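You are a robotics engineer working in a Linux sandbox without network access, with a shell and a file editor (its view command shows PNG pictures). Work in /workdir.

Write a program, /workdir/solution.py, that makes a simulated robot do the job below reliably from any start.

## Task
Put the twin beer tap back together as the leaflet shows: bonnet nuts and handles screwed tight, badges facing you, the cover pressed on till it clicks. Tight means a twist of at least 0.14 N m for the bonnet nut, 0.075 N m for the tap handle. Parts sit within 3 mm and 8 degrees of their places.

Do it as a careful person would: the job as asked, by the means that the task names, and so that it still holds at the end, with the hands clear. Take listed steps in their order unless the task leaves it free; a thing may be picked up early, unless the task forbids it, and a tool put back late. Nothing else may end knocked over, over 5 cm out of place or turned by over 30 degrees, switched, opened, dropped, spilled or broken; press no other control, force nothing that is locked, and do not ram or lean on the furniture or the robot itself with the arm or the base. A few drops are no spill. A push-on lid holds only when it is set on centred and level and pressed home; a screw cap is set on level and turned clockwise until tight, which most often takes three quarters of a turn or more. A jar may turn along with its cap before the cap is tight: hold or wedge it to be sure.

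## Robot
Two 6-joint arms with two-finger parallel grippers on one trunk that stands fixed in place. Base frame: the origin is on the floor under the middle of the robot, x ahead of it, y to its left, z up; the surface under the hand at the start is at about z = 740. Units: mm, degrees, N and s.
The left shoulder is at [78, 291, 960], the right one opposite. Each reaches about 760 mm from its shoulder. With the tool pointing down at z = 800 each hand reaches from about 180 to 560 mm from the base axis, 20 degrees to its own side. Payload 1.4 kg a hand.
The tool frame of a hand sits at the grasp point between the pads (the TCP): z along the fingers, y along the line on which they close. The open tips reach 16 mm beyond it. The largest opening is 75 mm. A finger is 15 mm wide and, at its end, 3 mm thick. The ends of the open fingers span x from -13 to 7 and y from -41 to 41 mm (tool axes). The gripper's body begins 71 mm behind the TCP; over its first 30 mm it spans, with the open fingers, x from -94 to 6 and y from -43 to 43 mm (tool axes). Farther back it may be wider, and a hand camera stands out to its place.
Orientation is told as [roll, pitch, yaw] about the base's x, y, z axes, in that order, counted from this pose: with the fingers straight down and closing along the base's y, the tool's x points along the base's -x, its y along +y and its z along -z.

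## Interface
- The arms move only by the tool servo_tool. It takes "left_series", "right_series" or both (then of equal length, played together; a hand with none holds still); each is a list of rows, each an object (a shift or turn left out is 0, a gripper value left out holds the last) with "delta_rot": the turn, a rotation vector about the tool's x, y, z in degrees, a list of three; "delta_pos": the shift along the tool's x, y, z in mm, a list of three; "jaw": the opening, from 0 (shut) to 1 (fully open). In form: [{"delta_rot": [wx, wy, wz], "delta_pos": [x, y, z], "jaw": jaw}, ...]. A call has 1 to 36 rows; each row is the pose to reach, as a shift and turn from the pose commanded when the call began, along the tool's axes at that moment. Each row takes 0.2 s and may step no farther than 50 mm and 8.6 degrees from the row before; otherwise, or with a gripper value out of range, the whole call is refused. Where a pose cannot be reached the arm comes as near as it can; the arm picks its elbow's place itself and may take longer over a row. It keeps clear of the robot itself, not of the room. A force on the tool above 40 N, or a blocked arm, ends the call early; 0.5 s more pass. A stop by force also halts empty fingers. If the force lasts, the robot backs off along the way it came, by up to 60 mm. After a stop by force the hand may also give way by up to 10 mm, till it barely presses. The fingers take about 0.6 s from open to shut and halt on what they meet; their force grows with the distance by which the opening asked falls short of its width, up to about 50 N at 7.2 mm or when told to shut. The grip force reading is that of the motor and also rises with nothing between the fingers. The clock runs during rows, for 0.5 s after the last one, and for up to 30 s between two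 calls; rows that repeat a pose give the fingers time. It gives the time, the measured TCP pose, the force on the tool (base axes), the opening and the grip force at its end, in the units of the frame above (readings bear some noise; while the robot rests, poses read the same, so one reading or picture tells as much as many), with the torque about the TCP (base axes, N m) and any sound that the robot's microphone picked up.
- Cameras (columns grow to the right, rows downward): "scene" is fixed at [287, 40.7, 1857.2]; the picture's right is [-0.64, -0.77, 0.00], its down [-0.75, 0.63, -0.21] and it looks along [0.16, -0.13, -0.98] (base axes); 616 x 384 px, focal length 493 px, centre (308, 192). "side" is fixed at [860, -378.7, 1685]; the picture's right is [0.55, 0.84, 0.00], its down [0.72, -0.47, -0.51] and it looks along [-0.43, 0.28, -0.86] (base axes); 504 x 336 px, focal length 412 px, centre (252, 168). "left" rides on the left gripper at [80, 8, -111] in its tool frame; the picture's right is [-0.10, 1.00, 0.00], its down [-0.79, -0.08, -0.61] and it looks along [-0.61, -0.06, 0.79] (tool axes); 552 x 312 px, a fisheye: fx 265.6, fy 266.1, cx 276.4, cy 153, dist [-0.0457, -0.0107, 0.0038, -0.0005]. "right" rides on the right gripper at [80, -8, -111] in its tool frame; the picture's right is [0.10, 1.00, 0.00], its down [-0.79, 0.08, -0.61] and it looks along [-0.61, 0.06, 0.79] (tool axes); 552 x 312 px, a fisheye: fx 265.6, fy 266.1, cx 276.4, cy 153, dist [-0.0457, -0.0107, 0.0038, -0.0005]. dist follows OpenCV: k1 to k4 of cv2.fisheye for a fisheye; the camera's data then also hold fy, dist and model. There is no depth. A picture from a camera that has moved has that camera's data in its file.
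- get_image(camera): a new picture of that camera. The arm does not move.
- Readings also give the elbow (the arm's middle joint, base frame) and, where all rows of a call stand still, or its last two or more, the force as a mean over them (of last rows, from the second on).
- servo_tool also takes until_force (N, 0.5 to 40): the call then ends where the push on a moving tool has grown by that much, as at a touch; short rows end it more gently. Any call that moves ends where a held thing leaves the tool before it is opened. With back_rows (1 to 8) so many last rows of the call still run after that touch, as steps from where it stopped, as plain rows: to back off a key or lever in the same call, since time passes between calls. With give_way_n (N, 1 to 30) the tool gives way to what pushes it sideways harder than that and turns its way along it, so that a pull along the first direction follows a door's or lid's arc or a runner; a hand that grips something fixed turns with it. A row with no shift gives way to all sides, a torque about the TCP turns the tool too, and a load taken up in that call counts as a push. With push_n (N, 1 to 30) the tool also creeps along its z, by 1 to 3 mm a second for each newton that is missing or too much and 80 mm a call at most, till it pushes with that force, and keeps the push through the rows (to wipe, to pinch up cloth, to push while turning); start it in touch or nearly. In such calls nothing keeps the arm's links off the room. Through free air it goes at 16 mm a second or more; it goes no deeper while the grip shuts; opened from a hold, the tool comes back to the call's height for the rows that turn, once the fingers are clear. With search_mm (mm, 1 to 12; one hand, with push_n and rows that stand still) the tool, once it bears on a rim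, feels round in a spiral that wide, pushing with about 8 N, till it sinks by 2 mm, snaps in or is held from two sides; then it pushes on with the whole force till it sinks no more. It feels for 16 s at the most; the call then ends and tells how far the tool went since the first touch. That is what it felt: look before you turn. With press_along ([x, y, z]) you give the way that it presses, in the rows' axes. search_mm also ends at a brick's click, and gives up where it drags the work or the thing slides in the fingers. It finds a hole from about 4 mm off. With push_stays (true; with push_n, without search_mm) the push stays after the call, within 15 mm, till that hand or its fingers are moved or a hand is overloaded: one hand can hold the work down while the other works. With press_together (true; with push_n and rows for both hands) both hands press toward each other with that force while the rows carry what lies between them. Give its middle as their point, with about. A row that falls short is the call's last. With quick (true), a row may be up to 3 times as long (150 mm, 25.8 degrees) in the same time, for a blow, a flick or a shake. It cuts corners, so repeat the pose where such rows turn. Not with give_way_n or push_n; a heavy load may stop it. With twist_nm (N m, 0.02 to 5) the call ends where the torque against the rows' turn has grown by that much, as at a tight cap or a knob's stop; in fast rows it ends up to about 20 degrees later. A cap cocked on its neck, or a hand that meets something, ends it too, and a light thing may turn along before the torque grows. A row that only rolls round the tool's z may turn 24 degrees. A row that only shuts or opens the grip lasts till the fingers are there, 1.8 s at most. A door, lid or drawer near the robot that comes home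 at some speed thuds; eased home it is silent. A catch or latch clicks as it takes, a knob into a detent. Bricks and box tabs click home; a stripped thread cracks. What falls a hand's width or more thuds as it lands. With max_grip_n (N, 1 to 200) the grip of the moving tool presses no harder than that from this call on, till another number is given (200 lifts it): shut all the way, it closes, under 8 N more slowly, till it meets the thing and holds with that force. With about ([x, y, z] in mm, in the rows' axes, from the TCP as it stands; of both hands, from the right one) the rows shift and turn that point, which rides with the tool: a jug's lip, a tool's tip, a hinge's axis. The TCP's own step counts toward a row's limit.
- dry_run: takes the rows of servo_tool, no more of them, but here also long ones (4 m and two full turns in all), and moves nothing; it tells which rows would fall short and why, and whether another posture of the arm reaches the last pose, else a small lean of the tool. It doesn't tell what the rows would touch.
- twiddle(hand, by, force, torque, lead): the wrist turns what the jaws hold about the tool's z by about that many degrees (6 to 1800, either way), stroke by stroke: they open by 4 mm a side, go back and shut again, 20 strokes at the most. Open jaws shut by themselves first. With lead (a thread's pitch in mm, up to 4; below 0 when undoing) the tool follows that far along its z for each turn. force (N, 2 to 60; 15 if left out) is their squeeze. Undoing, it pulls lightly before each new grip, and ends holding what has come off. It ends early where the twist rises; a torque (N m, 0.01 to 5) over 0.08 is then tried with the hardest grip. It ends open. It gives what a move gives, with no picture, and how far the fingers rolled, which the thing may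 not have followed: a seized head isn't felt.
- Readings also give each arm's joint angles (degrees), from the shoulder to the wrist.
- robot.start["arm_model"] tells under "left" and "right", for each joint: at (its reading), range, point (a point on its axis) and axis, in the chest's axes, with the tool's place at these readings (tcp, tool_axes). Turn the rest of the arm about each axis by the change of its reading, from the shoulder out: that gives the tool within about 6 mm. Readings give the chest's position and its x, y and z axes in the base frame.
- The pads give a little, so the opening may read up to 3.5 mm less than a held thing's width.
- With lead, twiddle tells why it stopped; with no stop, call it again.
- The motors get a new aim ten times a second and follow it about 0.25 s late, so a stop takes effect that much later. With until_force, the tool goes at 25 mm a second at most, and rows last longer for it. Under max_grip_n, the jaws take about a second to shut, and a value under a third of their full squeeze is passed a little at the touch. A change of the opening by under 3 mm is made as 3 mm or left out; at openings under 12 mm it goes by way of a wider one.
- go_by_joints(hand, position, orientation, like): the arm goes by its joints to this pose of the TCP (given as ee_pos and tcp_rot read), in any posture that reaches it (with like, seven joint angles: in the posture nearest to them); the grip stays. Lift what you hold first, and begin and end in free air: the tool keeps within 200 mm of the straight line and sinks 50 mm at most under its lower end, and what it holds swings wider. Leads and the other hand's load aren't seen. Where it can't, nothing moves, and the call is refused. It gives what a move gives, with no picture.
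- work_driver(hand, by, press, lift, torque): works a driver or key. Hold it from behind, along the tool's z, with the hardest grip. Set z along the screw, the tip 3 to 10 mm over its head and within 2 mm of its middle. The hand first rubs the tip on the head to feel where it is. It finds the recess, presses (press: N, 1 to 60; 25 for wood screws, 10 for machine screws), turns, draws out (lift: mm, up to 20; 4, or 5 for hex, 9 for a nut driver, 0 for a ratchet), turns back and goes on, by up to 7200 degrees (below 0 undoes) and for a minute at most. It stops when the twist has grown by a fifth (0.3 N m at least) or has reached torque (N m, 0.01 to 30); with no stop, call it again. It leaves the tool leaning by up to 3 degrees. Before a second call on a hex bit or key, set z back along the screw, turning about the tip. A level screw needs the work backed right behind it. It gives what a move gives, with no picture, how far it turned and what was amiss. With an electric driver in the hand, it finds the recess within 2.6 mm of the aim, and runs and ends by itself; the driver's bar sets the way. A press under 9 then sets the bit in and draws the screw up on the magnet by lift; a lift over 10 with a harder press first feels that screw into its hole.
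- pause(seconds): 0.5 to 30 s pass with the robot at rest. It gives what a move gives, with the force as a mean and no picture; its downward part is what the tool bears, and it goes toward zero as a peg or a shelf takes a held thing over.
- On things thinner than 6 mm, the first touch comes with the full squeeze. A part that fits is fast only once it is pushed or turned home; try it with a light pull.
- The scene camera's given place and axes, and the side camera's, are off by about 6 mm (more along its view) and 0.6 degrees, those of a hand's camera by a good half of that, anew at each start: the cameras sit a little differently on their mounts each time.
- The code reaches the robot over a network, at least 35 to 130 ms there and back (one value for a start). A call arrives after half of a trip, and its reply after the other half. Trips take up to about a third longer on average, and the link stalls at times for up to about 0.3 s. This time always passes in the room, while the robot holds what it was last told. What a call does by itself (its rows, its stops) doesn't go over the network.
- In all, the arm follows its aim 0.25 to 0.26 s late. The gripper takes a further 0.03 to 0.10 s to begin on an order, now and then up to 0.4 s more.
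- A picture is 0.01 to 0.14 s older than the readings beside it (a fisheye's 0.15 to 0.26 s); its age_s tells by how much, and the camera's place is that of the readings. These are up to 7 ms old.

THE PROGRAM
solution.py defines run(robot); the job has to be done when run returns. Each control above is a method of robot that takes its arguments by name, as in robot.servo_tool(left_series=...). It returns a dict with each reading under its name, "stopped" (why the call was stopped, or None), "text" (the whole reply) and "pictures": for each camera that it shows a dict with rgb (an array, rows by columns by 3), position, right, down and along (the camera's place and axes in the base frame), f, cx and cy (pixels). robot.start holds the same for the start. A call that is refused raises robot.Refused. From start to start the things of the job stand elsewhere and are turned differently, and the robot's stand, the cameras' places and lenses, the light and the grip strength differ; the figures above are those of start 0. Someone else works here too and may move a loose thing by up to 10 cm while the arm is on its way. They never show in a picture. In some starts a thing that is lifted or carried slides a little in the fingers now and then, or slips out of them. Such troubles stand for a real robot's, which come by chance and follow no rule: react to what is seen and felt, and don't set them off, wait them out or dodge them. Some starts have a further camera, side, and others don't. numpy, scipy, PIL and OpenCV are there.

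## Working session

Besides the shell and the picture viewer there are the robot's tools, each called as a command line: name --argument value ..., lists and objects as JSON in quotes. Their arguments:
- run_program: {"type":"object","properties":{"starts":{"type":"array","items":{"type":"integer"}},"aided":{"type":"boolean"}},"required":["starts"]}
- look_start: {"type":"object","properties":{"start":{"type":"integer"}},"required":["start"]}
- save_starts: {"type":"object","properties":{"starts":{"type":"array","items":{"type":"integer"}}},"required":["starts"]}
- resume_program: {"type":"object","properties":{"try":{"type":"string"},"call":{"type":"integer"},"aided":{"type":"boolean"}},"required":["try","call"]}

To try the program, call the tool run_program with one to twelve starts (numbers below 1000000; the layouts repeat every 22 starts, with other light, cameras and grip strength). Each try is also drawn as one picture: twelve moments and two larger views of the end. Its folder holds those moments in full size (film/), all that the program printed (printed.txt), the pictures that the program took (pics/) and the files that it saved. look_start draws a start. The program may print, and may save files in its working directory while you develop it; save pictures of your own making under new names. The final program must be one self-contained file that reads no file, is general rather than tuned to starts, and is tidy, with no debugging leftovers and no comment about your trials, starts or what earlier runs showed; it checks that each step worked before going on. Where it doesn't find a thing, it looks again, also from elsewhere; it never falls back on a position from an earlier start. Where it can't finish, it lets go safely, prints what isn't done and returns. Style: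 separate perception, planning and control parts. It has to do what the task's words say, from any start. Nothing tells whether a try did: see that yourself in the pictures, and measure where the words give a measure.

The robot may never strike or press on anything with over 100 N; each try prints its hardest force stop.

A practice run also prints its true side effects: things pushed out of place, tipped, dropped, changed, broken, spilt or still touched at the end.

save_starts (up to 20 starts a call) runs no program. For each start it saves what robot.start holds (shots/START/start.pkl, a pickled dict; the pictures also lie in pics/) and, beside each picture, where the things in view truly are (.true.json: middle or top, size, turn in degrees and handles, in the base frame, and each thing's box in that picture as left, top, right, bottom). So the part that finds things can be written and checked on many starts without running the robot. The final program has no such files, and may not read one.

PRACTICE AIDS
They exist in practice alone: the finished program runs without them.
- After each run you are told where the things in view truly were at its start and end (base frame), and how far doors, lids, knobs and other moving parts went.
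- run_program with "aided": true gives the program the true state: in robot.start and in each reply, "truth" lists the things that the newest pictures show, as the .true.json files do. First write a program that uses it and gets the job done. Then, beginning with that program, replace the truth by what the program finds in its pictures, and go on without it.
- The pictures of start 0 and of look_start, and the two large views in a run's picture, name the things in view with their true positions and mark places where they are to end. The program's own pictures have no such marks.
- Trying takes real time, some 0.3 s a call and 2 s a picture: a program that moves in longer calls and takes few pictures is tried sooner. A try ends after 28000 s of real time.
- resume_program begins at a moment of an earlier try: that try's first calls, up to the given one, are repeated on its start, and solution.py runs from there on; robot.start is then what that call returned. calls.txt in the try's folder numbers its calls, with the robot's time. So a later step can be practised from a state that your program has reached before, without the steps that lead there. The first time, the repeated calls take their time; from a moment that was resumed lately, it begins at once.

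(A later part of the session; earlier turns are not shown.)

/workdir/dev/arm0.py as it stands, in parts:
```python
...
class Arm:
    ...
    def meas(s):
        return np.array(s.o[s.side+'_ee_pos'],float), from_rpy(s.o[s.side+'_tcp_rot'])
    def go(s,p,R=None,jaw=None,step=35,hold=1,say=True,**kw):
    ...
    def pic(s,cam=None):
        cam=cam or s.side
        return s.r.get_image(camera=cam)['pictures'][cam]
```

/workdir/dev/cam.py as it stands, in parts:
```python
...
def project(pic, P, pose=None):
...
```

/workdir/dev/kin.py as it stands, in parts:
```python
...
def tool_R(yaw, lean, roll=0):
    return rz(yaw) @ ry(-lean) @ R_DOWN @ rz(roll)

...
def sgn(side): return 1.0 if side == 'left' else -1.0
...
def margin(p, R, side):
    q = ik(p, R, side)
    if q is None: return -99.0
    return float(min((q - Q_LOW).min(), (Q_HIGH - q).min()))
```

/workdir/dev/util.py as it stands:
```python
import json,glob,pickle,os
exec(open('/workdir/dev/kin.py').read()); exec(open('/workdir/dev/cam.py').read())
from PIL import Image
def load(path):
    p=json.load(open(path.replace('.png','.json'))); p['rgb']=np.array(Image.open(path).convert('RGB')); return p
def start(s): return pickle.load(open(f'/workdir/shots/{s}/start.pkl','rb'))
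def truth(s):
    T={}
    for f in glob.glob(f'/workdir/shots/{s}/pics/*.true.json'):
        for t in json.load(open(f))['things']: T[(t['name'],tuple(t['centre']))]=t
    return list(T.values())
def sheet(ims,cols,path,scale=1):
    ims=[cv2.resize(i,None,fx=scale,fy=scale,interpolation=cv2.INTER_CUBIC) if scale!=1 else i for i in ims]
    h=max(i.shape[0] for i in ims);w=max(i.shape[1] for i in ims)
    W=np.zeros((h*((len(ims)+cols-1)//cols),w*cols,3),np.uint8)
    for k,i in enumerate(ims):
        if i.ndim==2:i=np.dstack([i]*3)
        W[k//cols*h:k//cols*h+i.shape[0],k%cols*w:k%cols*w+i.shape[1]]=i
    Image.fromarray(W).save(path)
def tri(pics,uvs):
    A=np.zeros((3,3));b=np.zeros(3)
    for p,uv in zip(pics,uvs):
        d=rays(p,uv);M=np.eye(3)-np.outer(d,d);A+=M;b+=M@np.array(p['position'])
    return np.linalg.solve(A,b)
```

View /workdir/v/a.png

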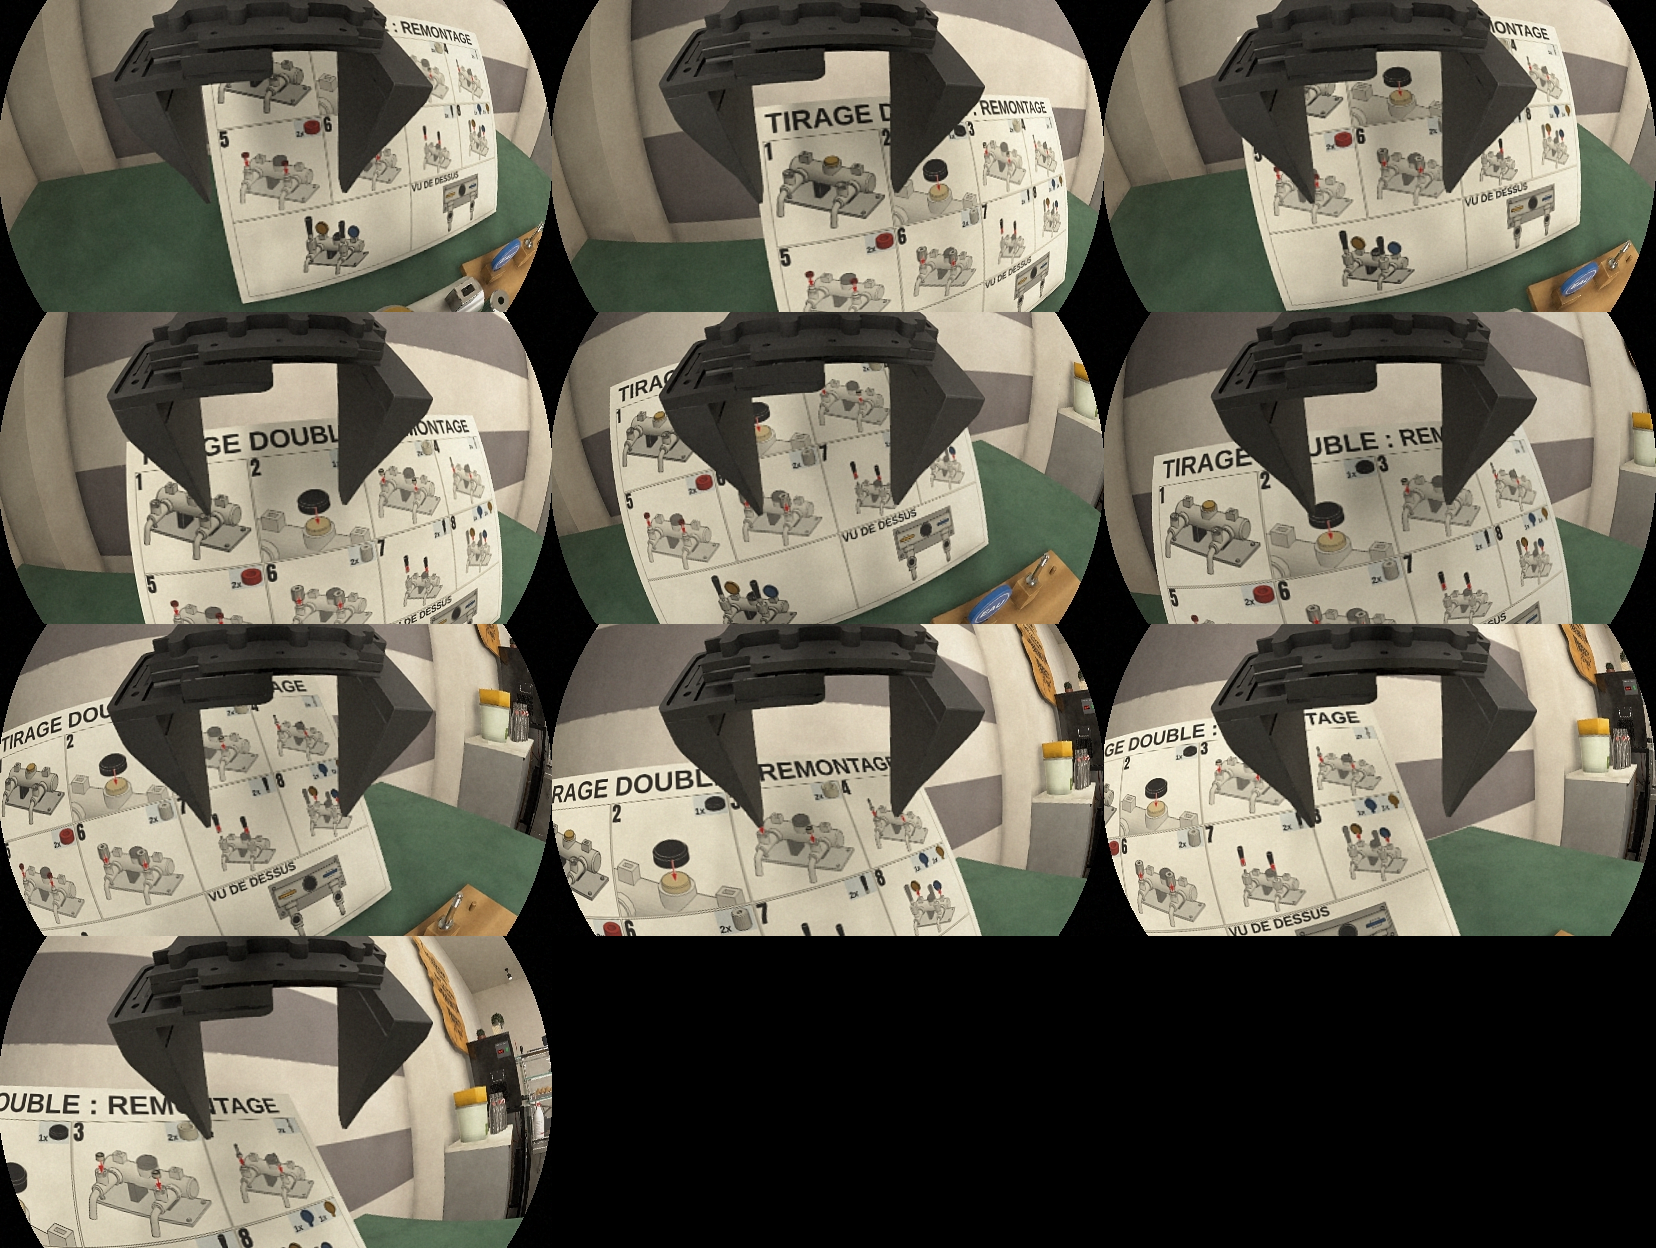

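```bash
cd /workdir/dev && python3 - <<'E'
from util import *
fs=sorted(glob.glob('../runs/003_start4/pics/0*_left.png'))[1:]
I=[load(f)['rgb'][::-1,::-1] for f in fs]
sheet([I[9][170:312,60:280],I[9][170:312,180:400],I[0][170:312,220:440],I[8][170:312,100:320]],2,'../v/a.png',3.5)
E
cat > e1.py <<'E'
import pickle
def best(p,side,yaw,lean):
    for l in range(lean,80,3):
        for dy in (0,-10,10,-20,20,-30,30):
            R=tool_R(yaw+dy,l)
            if margin(p,R,side)>2: return R
def look(A,target,yaw,lean,dist=150,up=12):
    R=tool_R(yaw,lean)
    sg=sgn(A.side)
    d=np.array([-.61,-.06*sg,.79]); dn=np.array([-.79,-.08*sg,-.61])
    d=d*np.cos(np.radians(up))-dn*np.sin(np.radians(up))
    p=np.array(target)-R@(np.array([80,8*sg,-111])+dist*d)
    if A.go(p,R) is not None: A.pic()
def run(robot):
    L=Arm(robot,'left')
    L.go((300,330,1000),tool_R(0,10))
    # tap necks
    for tg in ((400,400,860),(500,305,860)):
        for yaw,lean in ((45,0),(45,20),(0,10),(80,10),(-30,10),(45,-15)):
            look(L,tg,yaw,lean,165,18)
    L.go((300,330,1000),tool_R(0,10))
    for yaw,lean in ((45,10),(10,30),(70,30)):
        look(L,(297,541,800),yaw,lean,165,18)
    for yaw,lean in ((15,10),(10,30)):
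        look(L,(313,468,800),yaw,lean,165,18)
    L.go((300,330,900),tool_R(0,10))
    for yaw,lean in ((-30,0),(-30,30)):
        look(L,(366,258,745),yaw,lean,160,18)
    for yaw,lean in ((-30,0),(-30,30)):
        look(L,(392,182,745),yaw,lean,160,18)
    look(L,(511,41,750),-30,25,160,18)
    look(L,(561,73,750),-30,25,160,18)
    L.go((300,330,1000),tool_R(0,10))
    look(L,(581,274,785),-10,25,160,18)
E
cat kin.py cam.py arm0.py e1.py > ../solution.py
```

```text
(no output)
```

View /workdir/v/a.png

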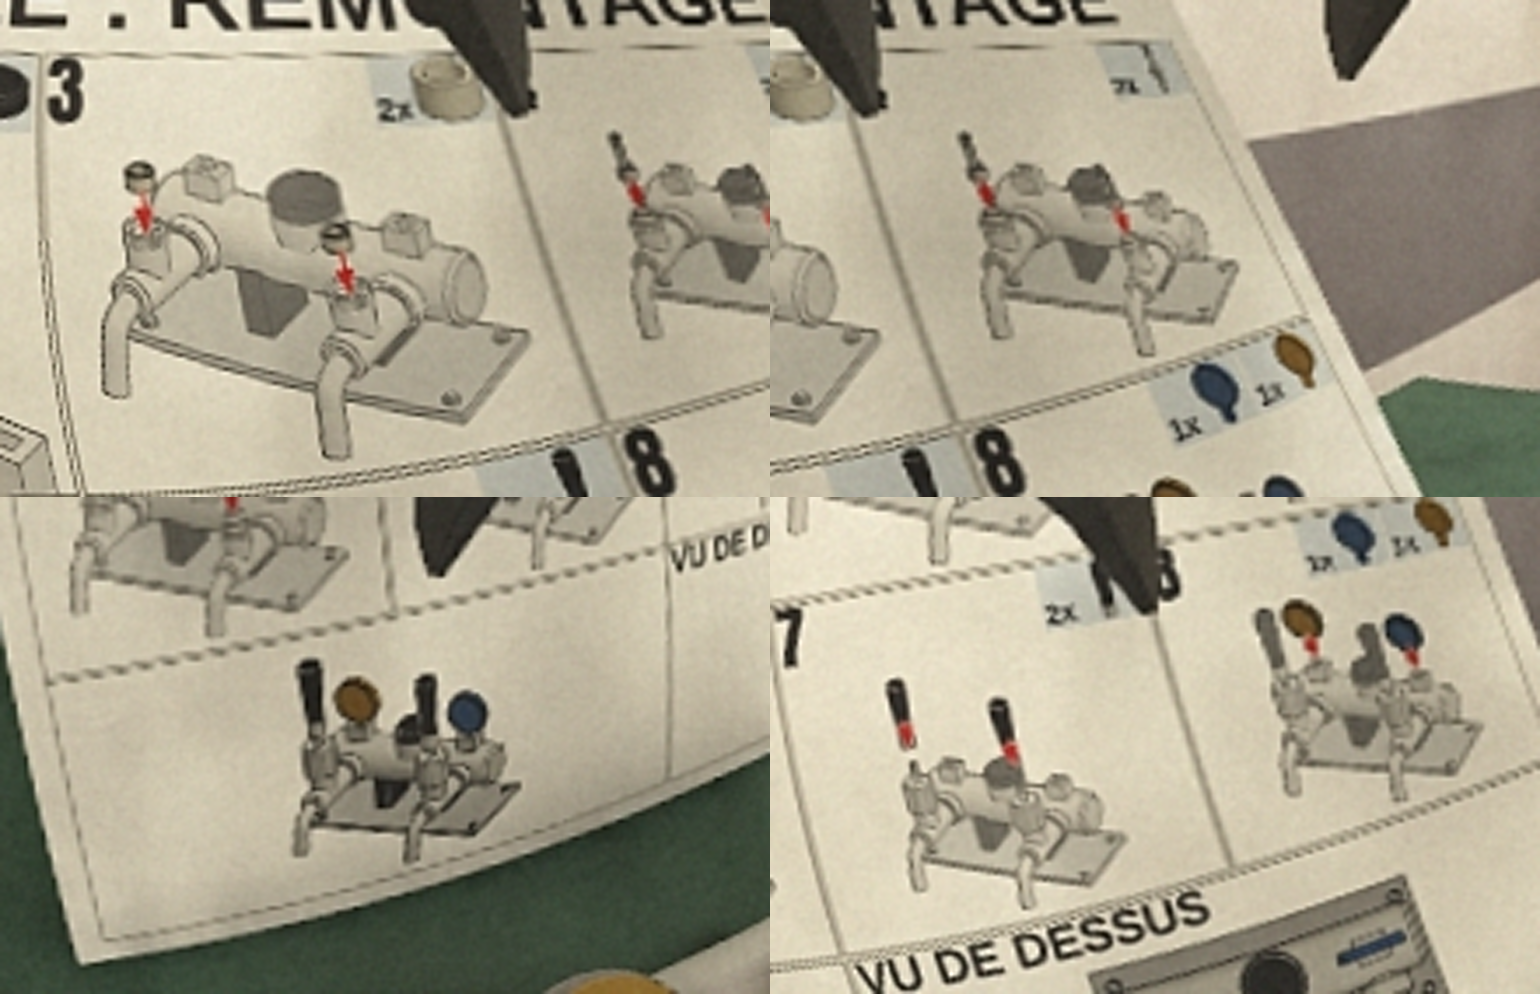

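run_program --starts '[4]'

```text
start 4: the program ran to its end; ended at 60 s after 48 calls; force stops 0; side effects: none; picture: runs/004_start4/film.png
truly, at the start (base frame, mm): seat ring middle [249.0, 481.0, 756.0], turned -26.0 degrees; ball lever middle [297.0, 541.0, 788.0], turned -77.0 degrees; friction ring middle [189.0, 243.0, 744.0], turned -117.0 degrees; beer badge middle [313.0, 468.0, 783.0], turned -77.0 degrees; seat ring middle [561.0, 73.0, 746.0], turned 150.0 degrees; ball lever middle [691.0, 216.0, 788.0], turned -52.0 degrees; friction ring middle [366.0, 258.0, 744.0], turned -81.0 degrees; water badge middle [645.0, 275.0, 783.0], turned -52.0 degrees; bonnet nut middle [222.0, 611.0, 767.0], turned -99.0 degrees; tap handle middle [363.0, 447.0, 751.0], turned -25.0 degrees; bonnet nut middle [581.0, 274.0, 767.0], turned -59.0 degrees; tap handle middle [511.0, 41.0, 751.0], turned -101.0 degrees; manifold cover middle [392.0, 182.0, 747.0], turned -54.0 degrees; parts board middle [257.0, 532.0, 759.0], turned -77.0 degrees
truly, at the end (base frame, mm): seat ring middle [249.0, 481.0, 756.0], turned -26.0 degrees; ball lever middle [297.0, 541.0, 788.0], turned -77.0 degrees; friction ring middle [189.0, 243.0, 744.0], turned -117.0 degrees; beer badge middle [313.0, 468.0, 783.0], turned -77.0 degrees; seat ring middle [561.0, 73.0, 746.0], turned 150.0 degrees; ball lever middle [691.0, 216.0, 788.0], turned -52.0 degrees; friction ring middle [366.0, 258.0, 744.0], turned -81.0 degrees; water badge middle [645.0, 275.0, 783.0], turned -52.0 degrees; bonnet nut middle [222.0, 611.0, 767.0], turned -99.0 degrees; tap handle middle [363.0, 447.0, 751.0], turned -25.0 degrees; bonnet nut middle [581.0, 274.0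, 767.0], turned -59.0 degrees; tap handle middle [511.0, 41.0, 751.0], turned -101.0 degrees; manifold cover middle [392.0, 182.0, 747.0], turned -54.0 degrees; parts board middle [659.0, 191.0, 759.0], turned -52.0 degrees; leaflet middle [701.0, 475.0, 873.0], turned -43.0 degrees; parts board middle [257.0, 532.0, 759.0], turned -77.0 degrees
F [1.9, -0.7, 1.2] w 75.1 None []
GO [419.2 415.5 904.1] err [0.1 0.9 0.6] [-0.  -0.4 -0.2] F [0.2, 0.1, 0.4] w 75.1 None []
GO [407.5 403.8 909.8] err [-0.8 -0.4 -0.1] [-0.4  0.4 -0.3] F [3.6, 1.6, -1.2] w 75.1 None []
GO [416.5 397.3 907.7] err [0.6 1.3 0.3] [ 0.3 -0.4  0.5] F [-4.9, -1.4, -0.8] w 75.1 None []
GO [405.5 415.8 907.7] err [ 0.1 -0.9 -0.4] [-0.2  0.  -0.4] F [-1.9, 0.6, -2.4] w 75.1 None []
GO [413.  389.4 907.7] err [ 0.7  1.1 -0.7] [0.4 0.  0.5] F [3.4, 1.1, 0.1] w 75.1 None []
UNREACHABLE [426.72172257 422.95487308 896.21533708]
GO [519.2 320.5 904.1] err [-0.   0.2  0.6] [-0.1 -0.6 -0.4] F [-8.9, -0.4, -2.3] w 75.1 None []
GO [507.5 308.8 909.8] err [-0.9 -0.3 -1.4] [-0.4  0.4 -0.2] F [-4.3, 0.9, -1.1] w 75.1 None []
GO [516.5 302.3 907.7] err [0.9 0.1 0.3] [ 0.  -0.5  0.3] F [-7.5, -0.7, -1.4] w 75.1 None []
GO [505.5 320.8 907.7] err [ 0.7 -0.  -0.2] [ 0. -0.  0.] F [-6.9, -1.0, -1.7] w 75.1 None []
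GO [513.  294.4 907.7] err [-0.1  1.  -1.9] [ 0.2 -0.1  0.3] F [6.3, 0.0, 0.1] w 75.1 None []
UNREACHABLE [526.72172257 327.95487308 896.21533708]
GO [ 300.  330. 1000.] err [-0.2  1.1 -0.4] [-0.2  0.  -0.3] F [3.1, -0.4, 2.0] w 75.1 None []
GO [310.6 550.8 847.7] err [-0.3 -0.7  0.7] [-0.4  0.  -0.2] F [-3.2, -2.7, -0.3] w 75.1 None []
GO [296.7 538.2 850.4] err [-0.9 -0.9 -1.3] [-0.3  0.2  0.2] F [2.1, 3.0, -0.4] w 75.1 None []
GO [299.2 539.4 850.4] err [0.7 0.3 0.8] [ 0.1 -0.1 -0.2] F [1.0, 0.6, 0.2] w 75.1 None []
GO [329.7 469.7 847.7] err [0.1 0.8 0.1] [ 0.1 -0.2  0.4] F [-3.8, -1.8, -1.1] w 75.1 None []
GO [312.7 465.2 850.4] err [-0.3  0.5 -0.6] [-0.   0.2  0.2] F [2.0, 0.4, 0.2] w 75.1 None []
GO [300. 330. 900.] err [ 1.1 -0.1  0.3] [-0.1 -0.4 -0.1] F [-3.4, -1.1, -0.9] w 75.1 None []
GO [387.3 242.4 784.4] err [ 0.7 -0.3 -1.1] [-0.2  0.   0.2] F [-4.8, -0.1, 1.5] w 75.1 None []
GO [367.2 254.  792.2] err [-1.   0.1 -0.9] [0.1 0.6 0.2] F [2.6, -1.1, -2.1] w 75.1 None []
GO [413.3 166.4 784.4] err [-0.2 -2.3 -0.4] [-0.4 -0.1 -0.3] F [-4.7, 1.5, 0.4] w 75.1 None []
GO [393.2 178.  792.2] err [-1.3  0.8 -0.8] [0.4 0.3 0.2] F [1.1, -0.4, -0.4] w 75.1 None []
GO [515.8  35.  796.8] err [-0.1 -1.3  0.1] [-0.2 -0.3 -0.3] F [-8.2, 5.5, -0.4] w 75.1 None []
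GO [565.8  67.  796.8] err [ 1.2 -0.7  0.8] [ 0.1 -0.5  0.4] F [-10.1, 4.4, 0.9] w 75.1 None []
GO [ 300.  330. 1000.] err [-0.1  1.2 -1.9] [-0.   0.1  0.4] F [-0.8, 0.4, -2.2] w 75.1 None []
GO [587.5 270.  831.8] err [1.1 1.7 1.5] [-0.2 -0.2  0.4] F [-7.6, 0.6, -0.2] w 75.1 None []
```

```bash
cd /workdir/dev && python3 - <<'E'
from util import *
fs=sorted(glob.glob('../runs/004_start4/pics/0*_left.png'))[1:]
print([f[-12:-9] for f in fs])
I=[load(f)['rgb'] for f in fs]
sheet([I[i][0:230,130:430] for i in (0,1,2,5,6,9)],3,'../v/a.png',2)
sheet([I[i][10:170,190:350] for i in range(10,22)],4,'../v/b.png',2.5)
E
```

```text
['003', '005', '008', '010', '013', '015', '017', '020', '022', '025', '028', '031', '033', '036', '038', '042', '044', '046', '049', '051', '053', '057']
```

View /workdir/v/a.png

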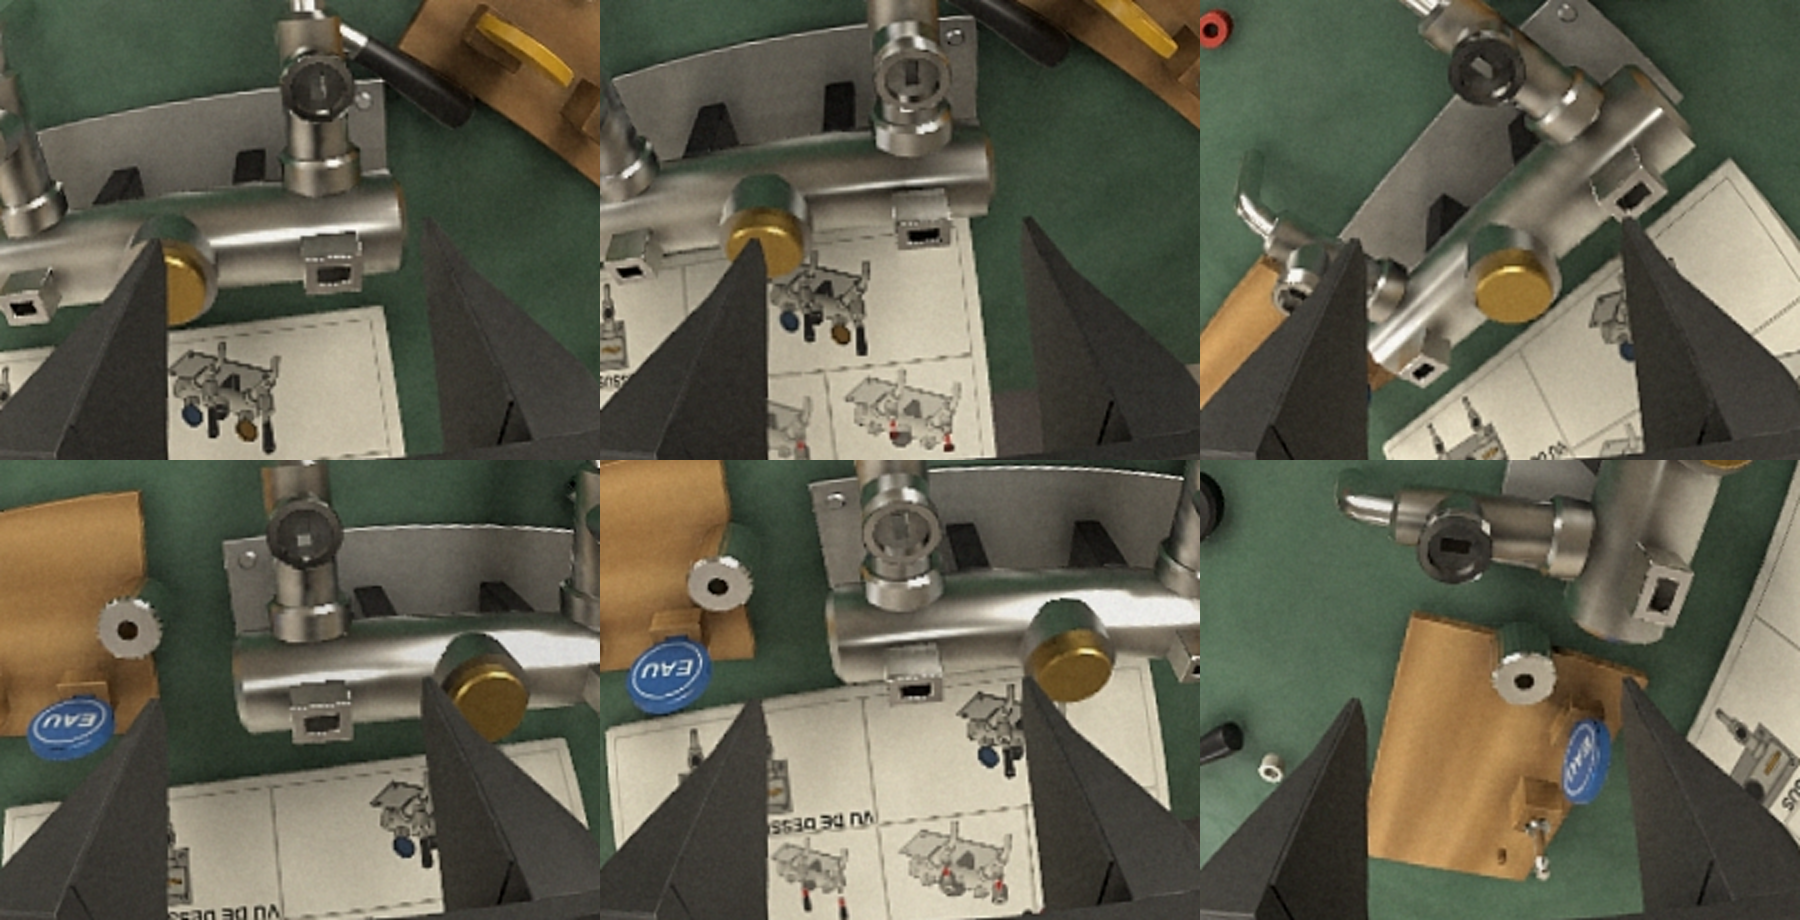

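View /workdir/v/b.png

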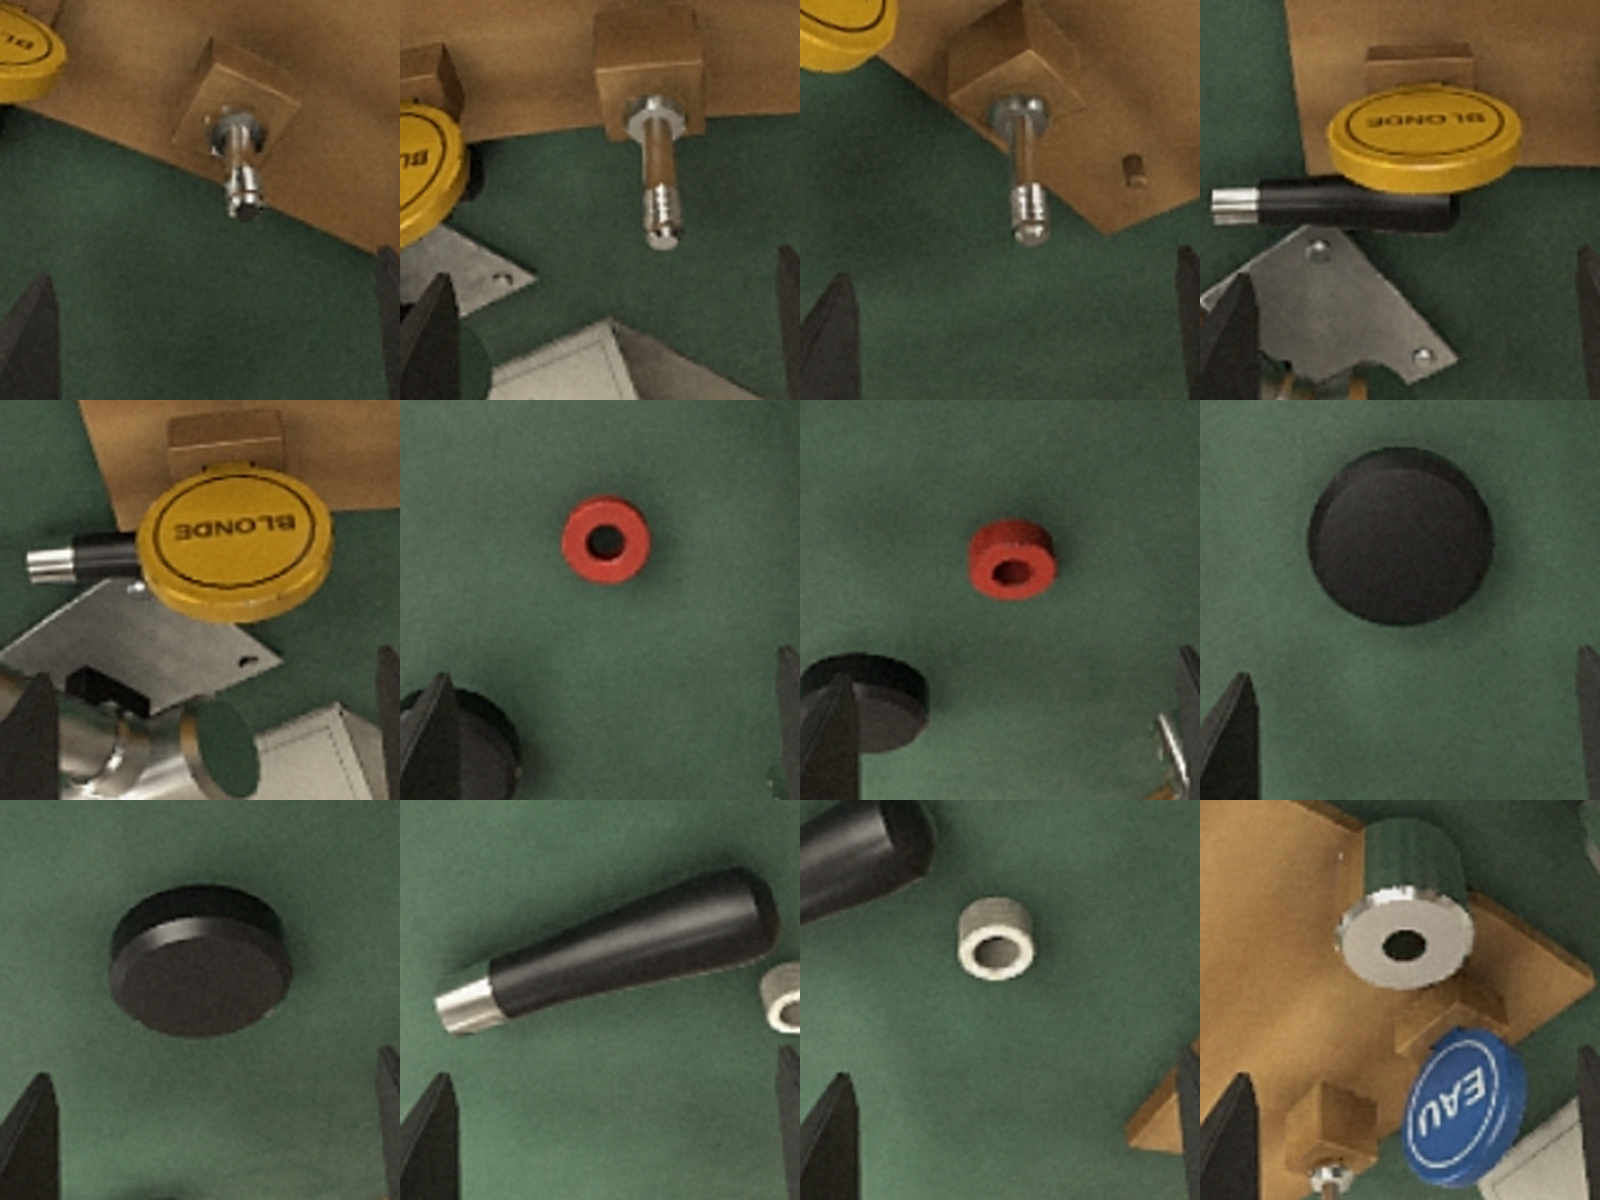

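```bash
cd /workdir/dev && cat > e1.py <<'E'
import pickle
def run(robot):
    rng=np.random.default_rng(1)
    D=[]
    for side in ('left','right'):
        A=Arm(robot,side); sg=sgn(side)
        home=(A.p.copy(),A.R.copy())
        if side=='left':
            B=Arm(robot,'right'); B.go((200,-500,1000),tool_R(-30,0),say=False)
        else:
            A=B
        n=0
        while n<24:
            p=np.array([rng.uniform(280,560),sg*rng.uniform(-50,330),rng.uniform(930,1000)])
            yaw=np.degrees(np.arctan2(-70-p[1],520-p[0]))+rng.uniform(-40,40)
            R=tool_R(yaw,rng.uniform(-5,30))
            if margin(p,R,side)<3 or abs(yaw)>100: continue
            A.go(p,R,say=False,hold=2); o=robot.get_image(camera=side); n+=1
            D.append((side,A.o[side+'_joint angles'],A.meas(),o['pictures'][side],o['truth'],(p,R)))
        A.go((200,500*sg,1000),tool_R(30*sg,0),say=False)
    print(o['truth'] if not isinstance(o['truth'],dict) else o['truth'].keys())
    pickle.dump(D,open('cal.pkl','wb'))
E
cat kin.py cam.py arm0.py e1.py > ../solution.py
```

```text
(no output)
```

run_program --starts '[0,3,13]' --aided true

```text
start 0: the program ran to its end; ended at 131 s after 99 calls; force stops 0; side effects: none; picture: runs/005_start0/film.png
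truly, at the start (base frame, mm): seat ring middle [669.0, 201.0, 746.0], turned -77.0 degrees; ball lever middle [547.0, 189.0, 788.0], turned -85.0 degrees; friction ring middle [512.0, -75.0, 744.0], turned -126.0 degrees; beer badge middle [553.0, 114.0, 783.0], turned -85.0 degrees; seat ring middle [540.0, -192.0, 749.0], turned 3.0 degrees; ball lever middle [542.0, -339.0, 788.0], turned -89.0 degrees; friction ring middle [329.0, -373.0, 744.0], turned -37.0 degrees; water badge middle [540.0, -264.0, 783.0], turned -89.0 degrees; bonnet nut middle [431.0, -10.0, 757.0], turned -172.0 degrees; tap handle middle [456.0, 322.0, 755.0], turned 47.0 degrees; bonnet nut middle [366.0, -233.0, 757.0], turned 152.0 degrees; tap handle middle [508.0, -372.0, 761.0], turned 179.0 degrees; manifold cover middle [438.0, -75.0, 747.0], turned -50.0 degrees; parts board middle [507.0, 186.0, 759.0], turned -85.0 degrees; parts board middle [502.0, -340.0, 759.0], turned -89.0 degrees
truly, at the end (base frame, mm): seat ring middle [669.0, 201.0, 746.0], turned -77.0 degrees; ball lever middle [547.0, 189.0, 788.0], turned -85.0 degrees; friction ring middle [512.0, -75.0, 744.0], turned -126.0 degrees; beer badge middle [553.0, 114.0, 783.0], turned -85.0 degrees; seat ring middle [540.0, -192.0, 749.0], turned 3.0 degrees; ball lever middle [542.0, -339.0, 788.0], turned -89.0 degrees; friction ring middle [329.0, -373.0, 744.0], turned -37.0 degrees; water badge middle [540.0, -264.0, 783.0], turned -89.0 degrees; bonnet nut middle [431.0, -10.0, 757.0], turned -172.0 degrees; tap handle middle [456.0, 322.0, 755.0], turned 47.0 degrees; bonnet nut middle [366.0, -233.0, 757.0], turned 152.0 degrees; tap handle middle [508.0, -372.0, 761.0], turned 179.0 degrees;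 manifold cover middle [438.0, -75.0, 747.0], turned -50.0 degrees; parts board middle [502.0, -340.0, 759.0], turned -89.0 degrees
[{'name': 'seat ring', 'centre': [669.0, 201.0, 746.0], 'size': [18.0, 18.0, 12.0], 'yaw': -77.0, 'tilt': 0, 'foot_top_z': [740.0, 752.0]}, {'name': 'ball lever', 'centre': [547.0, 189.0, 788.0], 'size': [18.0, 18.0, 72.0], 'yaw': -85.0, 'tilt': 0, 'foot_top_z': [752.0, 824.0]}, {'name': 'friction ring', 'centre': [512.0, -75.0, 744.0], 'size': [21.0, 21.0, 9.0], 'yaw': -126.0, 'tilt': 0, 'foot_top_z': [740.0, 749.0]}, {'name': 'beer badge', 'centre': [553.0, 114.0, 783.0], 'size': [50.0, 8.0, 67.0], 'yaw': -85.0, 'tilt': 0, 'foot_top_z': [750.0, 817.0]}, {'name': 'seat ring', 'centre': [540.0, -192.0, 749.0], 'size': [18.0, 18.0, 12.0], 'yaw': 3.0, 'tilt': 90, 'foot_top_z': [738.0, 760.0]}, {'name': 'ball lever', 'centre': [542.0, -339.0, 788.0], 'size': [18.0, 18.0, 72.0], 'yaw': -89.0, 'tilt': 0, 'foot_top_z': [752.0, 824.0]}, {'name': 'friction ring', 'centre': [329.0, -373.0, 744.0], 'size': [21.0, 21.0, 9.0], 'yaw': -37.0, 'tilt': 0, 'foot_top_z': [740.0, 749.0]}, {'name': 'water badge', 'centre': [540.0, -264.0, 783.0], 'size': [50.0, 8.0, 67.0], 'yaw': -89.0, 'tilt': 0, 'foot_top_z': [750.0, 817.0]}, {'name': 'bonnet nut', 'centre': [431.0, -10.0, 757.0], 'size': [34.0, 34.0, 35.0], 'yaw': -172.0, 'tilt': 0, 'foot_top_z': [740.0, 775.0]}, {'name': 'tap handle', 'centre': [456.0, 322.0, 755.0], 'size': [24.0, 24.0, 86.0], 'yaw': 47.0, 'tilt': 97, 'foot_top_z': [736.0, 775.0]}, {'name': 'bonnet nut', 'centre': [366.0, -233.0, 757.0], 'size': [34.0, 34.0, 35.0], 'yaw': 152.0, 'tilt': 0, 'foot_top_z': [740.0, 775.0]}, {'name': 'tap handle', 'centre': [508.0, -372.0, 761.0], 'size': [24.0, 24.0, 86.0], 'yaw': 179.0, 'tilt': 87, 'foot_top_z':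 [746.0, 775.0]}, {'name': 'manifold cover', 'centre': [438.0, -75.0, 747.0], 'size': [44.0, 44.0, 14.0], 'yaw': -50.0, 'tilt': 0, 'foot_top_z': [740.0, 754.0]}, {'name': 'parts board', 'centre': [507.0, 186.0, 759.0], 'size': [230.0, 150.0, 38.0], 'yaw': -85.0, 'tilt': 0, 'foot_top_z': [740.0, 778.0]}, {'name': 'parts board', 'centre': [502.0, -340.0, 759.0], 'size': [230.0, 150.0, 38.0], 'yaw': -89.0, 'tilt': 0, 'foot_top_z': [740.0, 778.0]}]

start 3: the program ran to its end; ended at 137 s after 99 calls; force stops 0; side effects: none; picture: runs/005_start3/film.png
truly, at the start (base frame, mm): seat ring middle [608.0, 162.0, 746.0], turned 105.0 degrees; ball lever middle [498.0, 267.0, 788.0], turned -91.0 degrees; friction ring middle [347.0, 169.0, 744.0], turned 82.0 degrees; beer badge middle [496.0, 192.0, 783.0], turned -91.0 degrees; seat ring middle [327.0, 22.0, 746.0], turned 138.0 degrees; ball lever middle [417.0, -335.0, 788.0], turned -115.0 degrees; friction ring middle [586.0, -77.0, 744.0], turned 100.0 degrees; water badge middle [450.0, -267.0, 783.0], turned -115.0 degrees; bonnet nut middle [365.0, 105.0, 757.0], turned 31.0 degrees; tap handle middle [303.0, 207.0, 751.0], turned -25.0 degrees; bonnet nut middle [407.0, -107.0, 757.0], turned -2.0 degrees; tap handle middle [301.0, -265.0, 756.0], turned -140.0 degrees; manifold cover middle [262.0, -84.0, 747.0], turned -165.0 degrees; parts board middle [458.0, 267.0, 759.0], turned -91.0 degrees; parts board middle [381.0, -317.0, 759.0], turned -115.0 degrees
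truly, at the end (base frame, mm): seat ring middle [608.0, 162.0, 746.0], turned 105.0 degrees; ball lever middle [498.0, 267.0, 788.0], turned -91.0 degrees; friction ring middle [347.0, 169.0, 744.0], turned 82.0 degrees; beer badge middle [496.0, 192.0, 783.0], turned -91.0 degrees; seat ring middle [327.0, 22.0, 746.0], turned 138.0 degrees; ball lever middle [417.0, -335.0, 788.0], turned -115.0 degrees; friction ring middle [586.0, -77.0, 744.0], turned 100.0 degrees; water badge middle [450.0, -267.0, 783.0], turned -115.0 degrees; bonnet nut middle [365.0, 105.0, 757.0], turned 31.0 degrees; tap handle middle [303.0, 207.0, 751.0], turned -25.0 degrees; bonnet nut middle [407.0, -107.0, 757.0], turned -2.0 degrees; tap handle middle [301.0, -265.0, 756.0], turned -140.0 degrees; manifold cover middle [262.0, -84.0, 747.0], turned -165.0 degrees; parts board middle [381.0, -317.0, 759.0], turned -115.0 degrees; parts board middle [458.0, 267.0, 759.0], turned -91.0 degrees
[{'name': 'seat ring', 'centre': [608.0, 162.0, 746.0], 'size': [18.0, 18.0, 12.0], 'yaw': 105.0, 'tilt': 0, 'foot_top_z': [740.0, 752.0]}, {'name': 'ball lever', 'centre': [498.0, 267.0, 788.0], 'size': [18.0, 18.0, 72.0], 'yaw': -91.0, 'tilt': 0, 'foot_top_z': [752.0, 824.0]}, {'name': 'friction ring', 'centre': [347.0, 169.0, 744.0], 'size': [21.0, 21.0, 9.0], 'yaw': 82.0, 'tilt': 0, 'foot_top_z': [740.0, 749.0]}, {'name': 'beer badge', 'centre': [496.0, 192.0, 783.0], 'size': [50.0, 8.0, 67.0], 'yaw': -91.0, 'tilt': 0, 'foot_top_z': [750.0, 817.0]}, {'name': 'seat ring', 'centre': [327.0, 22.0, 746.0], 'size': [18.0, 18.0, 12.0], 'yaw': 138.0, 'tilt': 0, 'foot_top_z': [740.0, 752.0]}, {'name': 'ball lever', 'centre': [417.0, -335.0, 788.0], 'size': [18.0, 18.0, 72.0], 'yaw': -115.0, 'tilt':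 0, 'foot_top_z': [752.0, 824.0]}, {'name': 'friction ring', 'centre': [586.0, -77.0, 744.0], 'size': [21.0, 21.0, 9.0], 'yaw': 100.0, 'tilt': 0, 'foot_top_z': [740.0, 749.0]}, {'name': 'water badge', 'centre': [450.0, -267.0, 783.0], 'size': [50.0, 8.0, 67.0], 'yaw': -115.0, 'tilt': 0, 'foot_top_z': [750.0, 817.0]}, {'name': 'bonnet nut', 'centre': [365.0, 105.0, 757.0], 'size': [34.0, 34.0, 35.0], 'yaw': 31.0, 'tilt': 0, 'foot_top_z': [740.0, 775.0]}, {'name': 'tap handle', 'centre': [303.0, 207.0, 751.0], 'size': [24.0, 24.0, 86.0], 'yaw': -25.0, 'tilt': 87, 'foot_top_z': [736.0, 765.0]}, {'name': 'bonnet nut', 'centre': [407.0, -107.0, 757.0], 'size': [34.0, 34.0, 35.0], 'yaw': -2.0, 'tilt': 0, 'foot_top_z': [740.0, 775.0]}, {'name': 'tap handle', 'centre': [301.0, -265.0, 756.0], 'size': [24.0, 24.0, 86.0], 'yaw': -140.0, 'tilt': 98, 'foot_top_z': [735.0, 778.0]}, {'name': 'manifold cover', 'centre': [262.0, -84.0, 747.0], 'size': [44.0, 44.0, 14.0], 'yaw': -165.0, 'tilt': 0, 'foot_top_z': [740.0, 754.0]}, {'name': 'parts board', 'centre': [458.0, 267.0, 759.0], 'size': [230.0, 150.0, 38.0], 'yaw': -91.0, 'tilt': 0, 'foot_top_z': [740.0, 778.0]}, {'name': 'parts board', 'centre': [381.0, -317.0, 759.0], 'size': [230.0, 150.0, 38.0], 'yaw': -115.0, 'tilt': 0, 'foot_top_z': [740.0, 778.0]}, {'name': 'leaflet', 'centre': [797.0, -82.0, 873.0], 'size': [420.0, 193.0, 265.0], 'yaw': -88.0, 'tilt': 0, 'foot_top_z': [740.0, 1005.0]}]

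start 13: the program ran to its end; ended at 128 s after 99 calls; force stops 0; side effects: none; picture: runs/005_start13/film.png
truly, at the start (base frame, mm): seat ring middle [482.0, -32.0, 746.0], turned 126.0 degrees; ball lever middle [544.0, 125.0, 788.0], turned -113.0 degrees; friction ring middle [351.0, -187.0, 744.0], turned 137.0 degrees; beer badge middle [514.0, 56.0, 783.0], turned -113.0 degrees; seat ring middle [437.0, -134.0, 746.0], turned 143.0 degrees; ball lever middle [537.0, -425.0, 788.0], turned -90.0 degrees; friction ring middle [437.0, -354.0, 754.0], turned 66.0 degrees; water badge middle [537.0, -350.0, 783.0], turned -90.0 degrees; bonnet nut middle [362.0, 87.0, 756.0], turned 65.0 degrees; tap handle middle [575.0, 69.0, 758.0], turned -69.0 degrees; bonnet nut middle [610.0, -527.0, 757.0], turned 54.0 degrees; tap handle middle [309.0, -219.0, 751.0], turned 69.0 degrees; manifold cover middle [333.0, -315.0, 747.0], turned 33.0 degrees; parts board middle [507.0, 140.0, 759.0], turned -113.0 degrees; parts board middle [497.0, -425.0, 759.0], turned -90.0 degrees
truly, at the end (base frame, mm): seat ring middle [482.0, -32.0, 746.0], turned 126.0 degrees; ball lever middle [544.0, 125.0, 788.0], turned -113.0 degrees; friction ring middle [351.0, -187.0, 744.0], turned 137.0 degrees; beer badge middle [514.0, 56.0, 783.0], turned -113.0 degrees; seat ring middle [437.0, -134.0, 746.0], turned 143.0 degrees; ball lever middle [537.0, -425.0, 788.0], turned -90.0 degrees; friction ring middle [437.0, -354.0, 754.0], turned 66.0 degrees; water badge middle [537.0, -350.0, 783.0], turned -90.0 degrees; bonnet nut middle [362.0, 87.0, 756.0], turned 65.0 degrees; tap handle middle [575.0, 69.0, 758.0], turned -69.0 degrees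; bonnet nut middle [610.0, -527.0, 757.0], turned 54.0 degrees; tap handle middle [309.0, -219.0, 751.0], turned 69.0 degrees; manifold cover middle [333.0, -315.0, 747.0], turned 33.0 degrees; parts board middle [497.0, -425.0, 759.0], turned -90.0 degrees
[{'name': 'seat ring', 'centre': [482.0, -32.0, 746.0], 'size': [18.0, 18.0, 12.0], 'yaw': 126.0, 'tilt': 0, 'foot_top_z': [740.0, 752.0]}, {'name': 'ball lever', 'centre': [544.0, 125.0, 788.0], 'size': [18.0, 18.0, 72.0], 'yaw': -113.0, 'tilt': 0, 'foot_top_z': [752.0, 824.0]}, {'name': 'friction ring', 'centre': [351.0, -187.0, 744.0], 'size': [21.0, 21.0, 9.0], 'yaw': 137.0, 'tilt': 0, 'foot_top_z': [740.0, 749.0]}, {'name': 'beer badge', 'centre': [514.0, 56.0, 783.0], 'size': [50.0, 8.0, 67.0], 'yaw': -113.0, 'tilt': 0, 'foot_top_z': [750.0, 817.0]}, {'name': 'seat ring', 'centre': [437.0, -134.0, 746.0], 'size': [18.0, 18.0, 12.0], 'yaw': 143.0, 'tilt': 0, 'foot_top_z': [740.0, 752.0]}, {'name': 'ball lever', 'centre': [537.0, -425.0, 788.0], 'size': [18.0, 18.0, 72.0], 'yaw': -90.0, 'tilt': 0, 'foot_top_z': [752.0, 824.0]}, {'name': 'friction ring', 'centre': [437.0, -354.0, 754.0], 'size': [21.0, 21.0, 9.0], 'yaw': 66.0, 'tilt': 0, 'foot_top_z': [750.0, 759.0]}, {'name': 'water badge', 'centre': [537.0, -350.0, 783.0], 'size': [50.0, 8.0, 67.0], 'yaw': -90.0, 'tilt': 0, 'foot_top_z': [750.0, 817.0]}, {'name': 'bonnet nut', 'centre': [362.0, 87.0, 756.0], 'size': [34.0, 34.0, 35.0], 'yaw': 65.0, 'tilt': 90, 'foot_top_z': [736.0, 777.0]}, {'name': 'tap handle', 'centre': [575.0, 69.0, 758.0], 'size': [24.0, 24.0, 86.0], 'yaw': -69.0, 'tilt': 77, 'foot_top_z': [735.0, 780.0]}, {'name': 'bonnet nut', 'centre': [610.0, -527.0, 757.0], 'size': [34.0, 34.0, 35.0], 'yaw': 54.0, 'tilt': 0, 'foot_top_z': [740.0, 775.0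]}, {'name': 'tap handle', 'centre': [309.0, -219.0, 751.0], 'size': [24.0, 24.0, 86.0], 'yaw': 69.0, 'tilt': 87, 'foot_top_z': [736.0, 765.0]}, {'name': 'manifold cover', 'centre': [333.0, -315.0, 747.0], 'size': [44.0, 44.0, 14.0], 'yaw': 33.0, 'tilt': 0, 'foot_top_z': [740.0, 754.0]}, {'name': 'parts board', 'centre': [507.0, 140.0, 759.0], 'size': [230.0, 150.0, 38.0], 'yaw': -113.0, 'tilt': 0, 'foot_top_z': [740.0, 778.0]}]
```

```bash
ls /workdir/runs
```

```text
002_start0
003_start4
004_start4
005_start0
005_start13
005_start3
```

```bash
cd /workdir/dev && ls ../runs/005_start0/pics | head -12; ls ../runs/005_start0; python3 - <<'E'
from util import *
D=pickle.load(open('../runs/005_start0/cal.pkl','rb'))
ims=[]
for d in D[::8]:
    p=d[3]; im=p['rgb'].copy()
    for t in truth(0):
        if 'board' in t['name']: continue
        u=project(p,t['centre']); cv2.drawMarker(im,tuple(np.round(u).astype(int)),(255,0,255),cv2.MARKER_CROSS,6)
    ims.append(im)
sheet(ims,3,'../v/a.png')
E
```

```text
000_left.json
000_left.png
000_right.json
000_right.png
000_scene.json
000_scene.png
000_side.json
000_side.png
003_left.json
003_left.png
006_left.json
006_left.png
cal.pkl
calls.txt
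film
film.png
pics
printed.txt
solution.py
```

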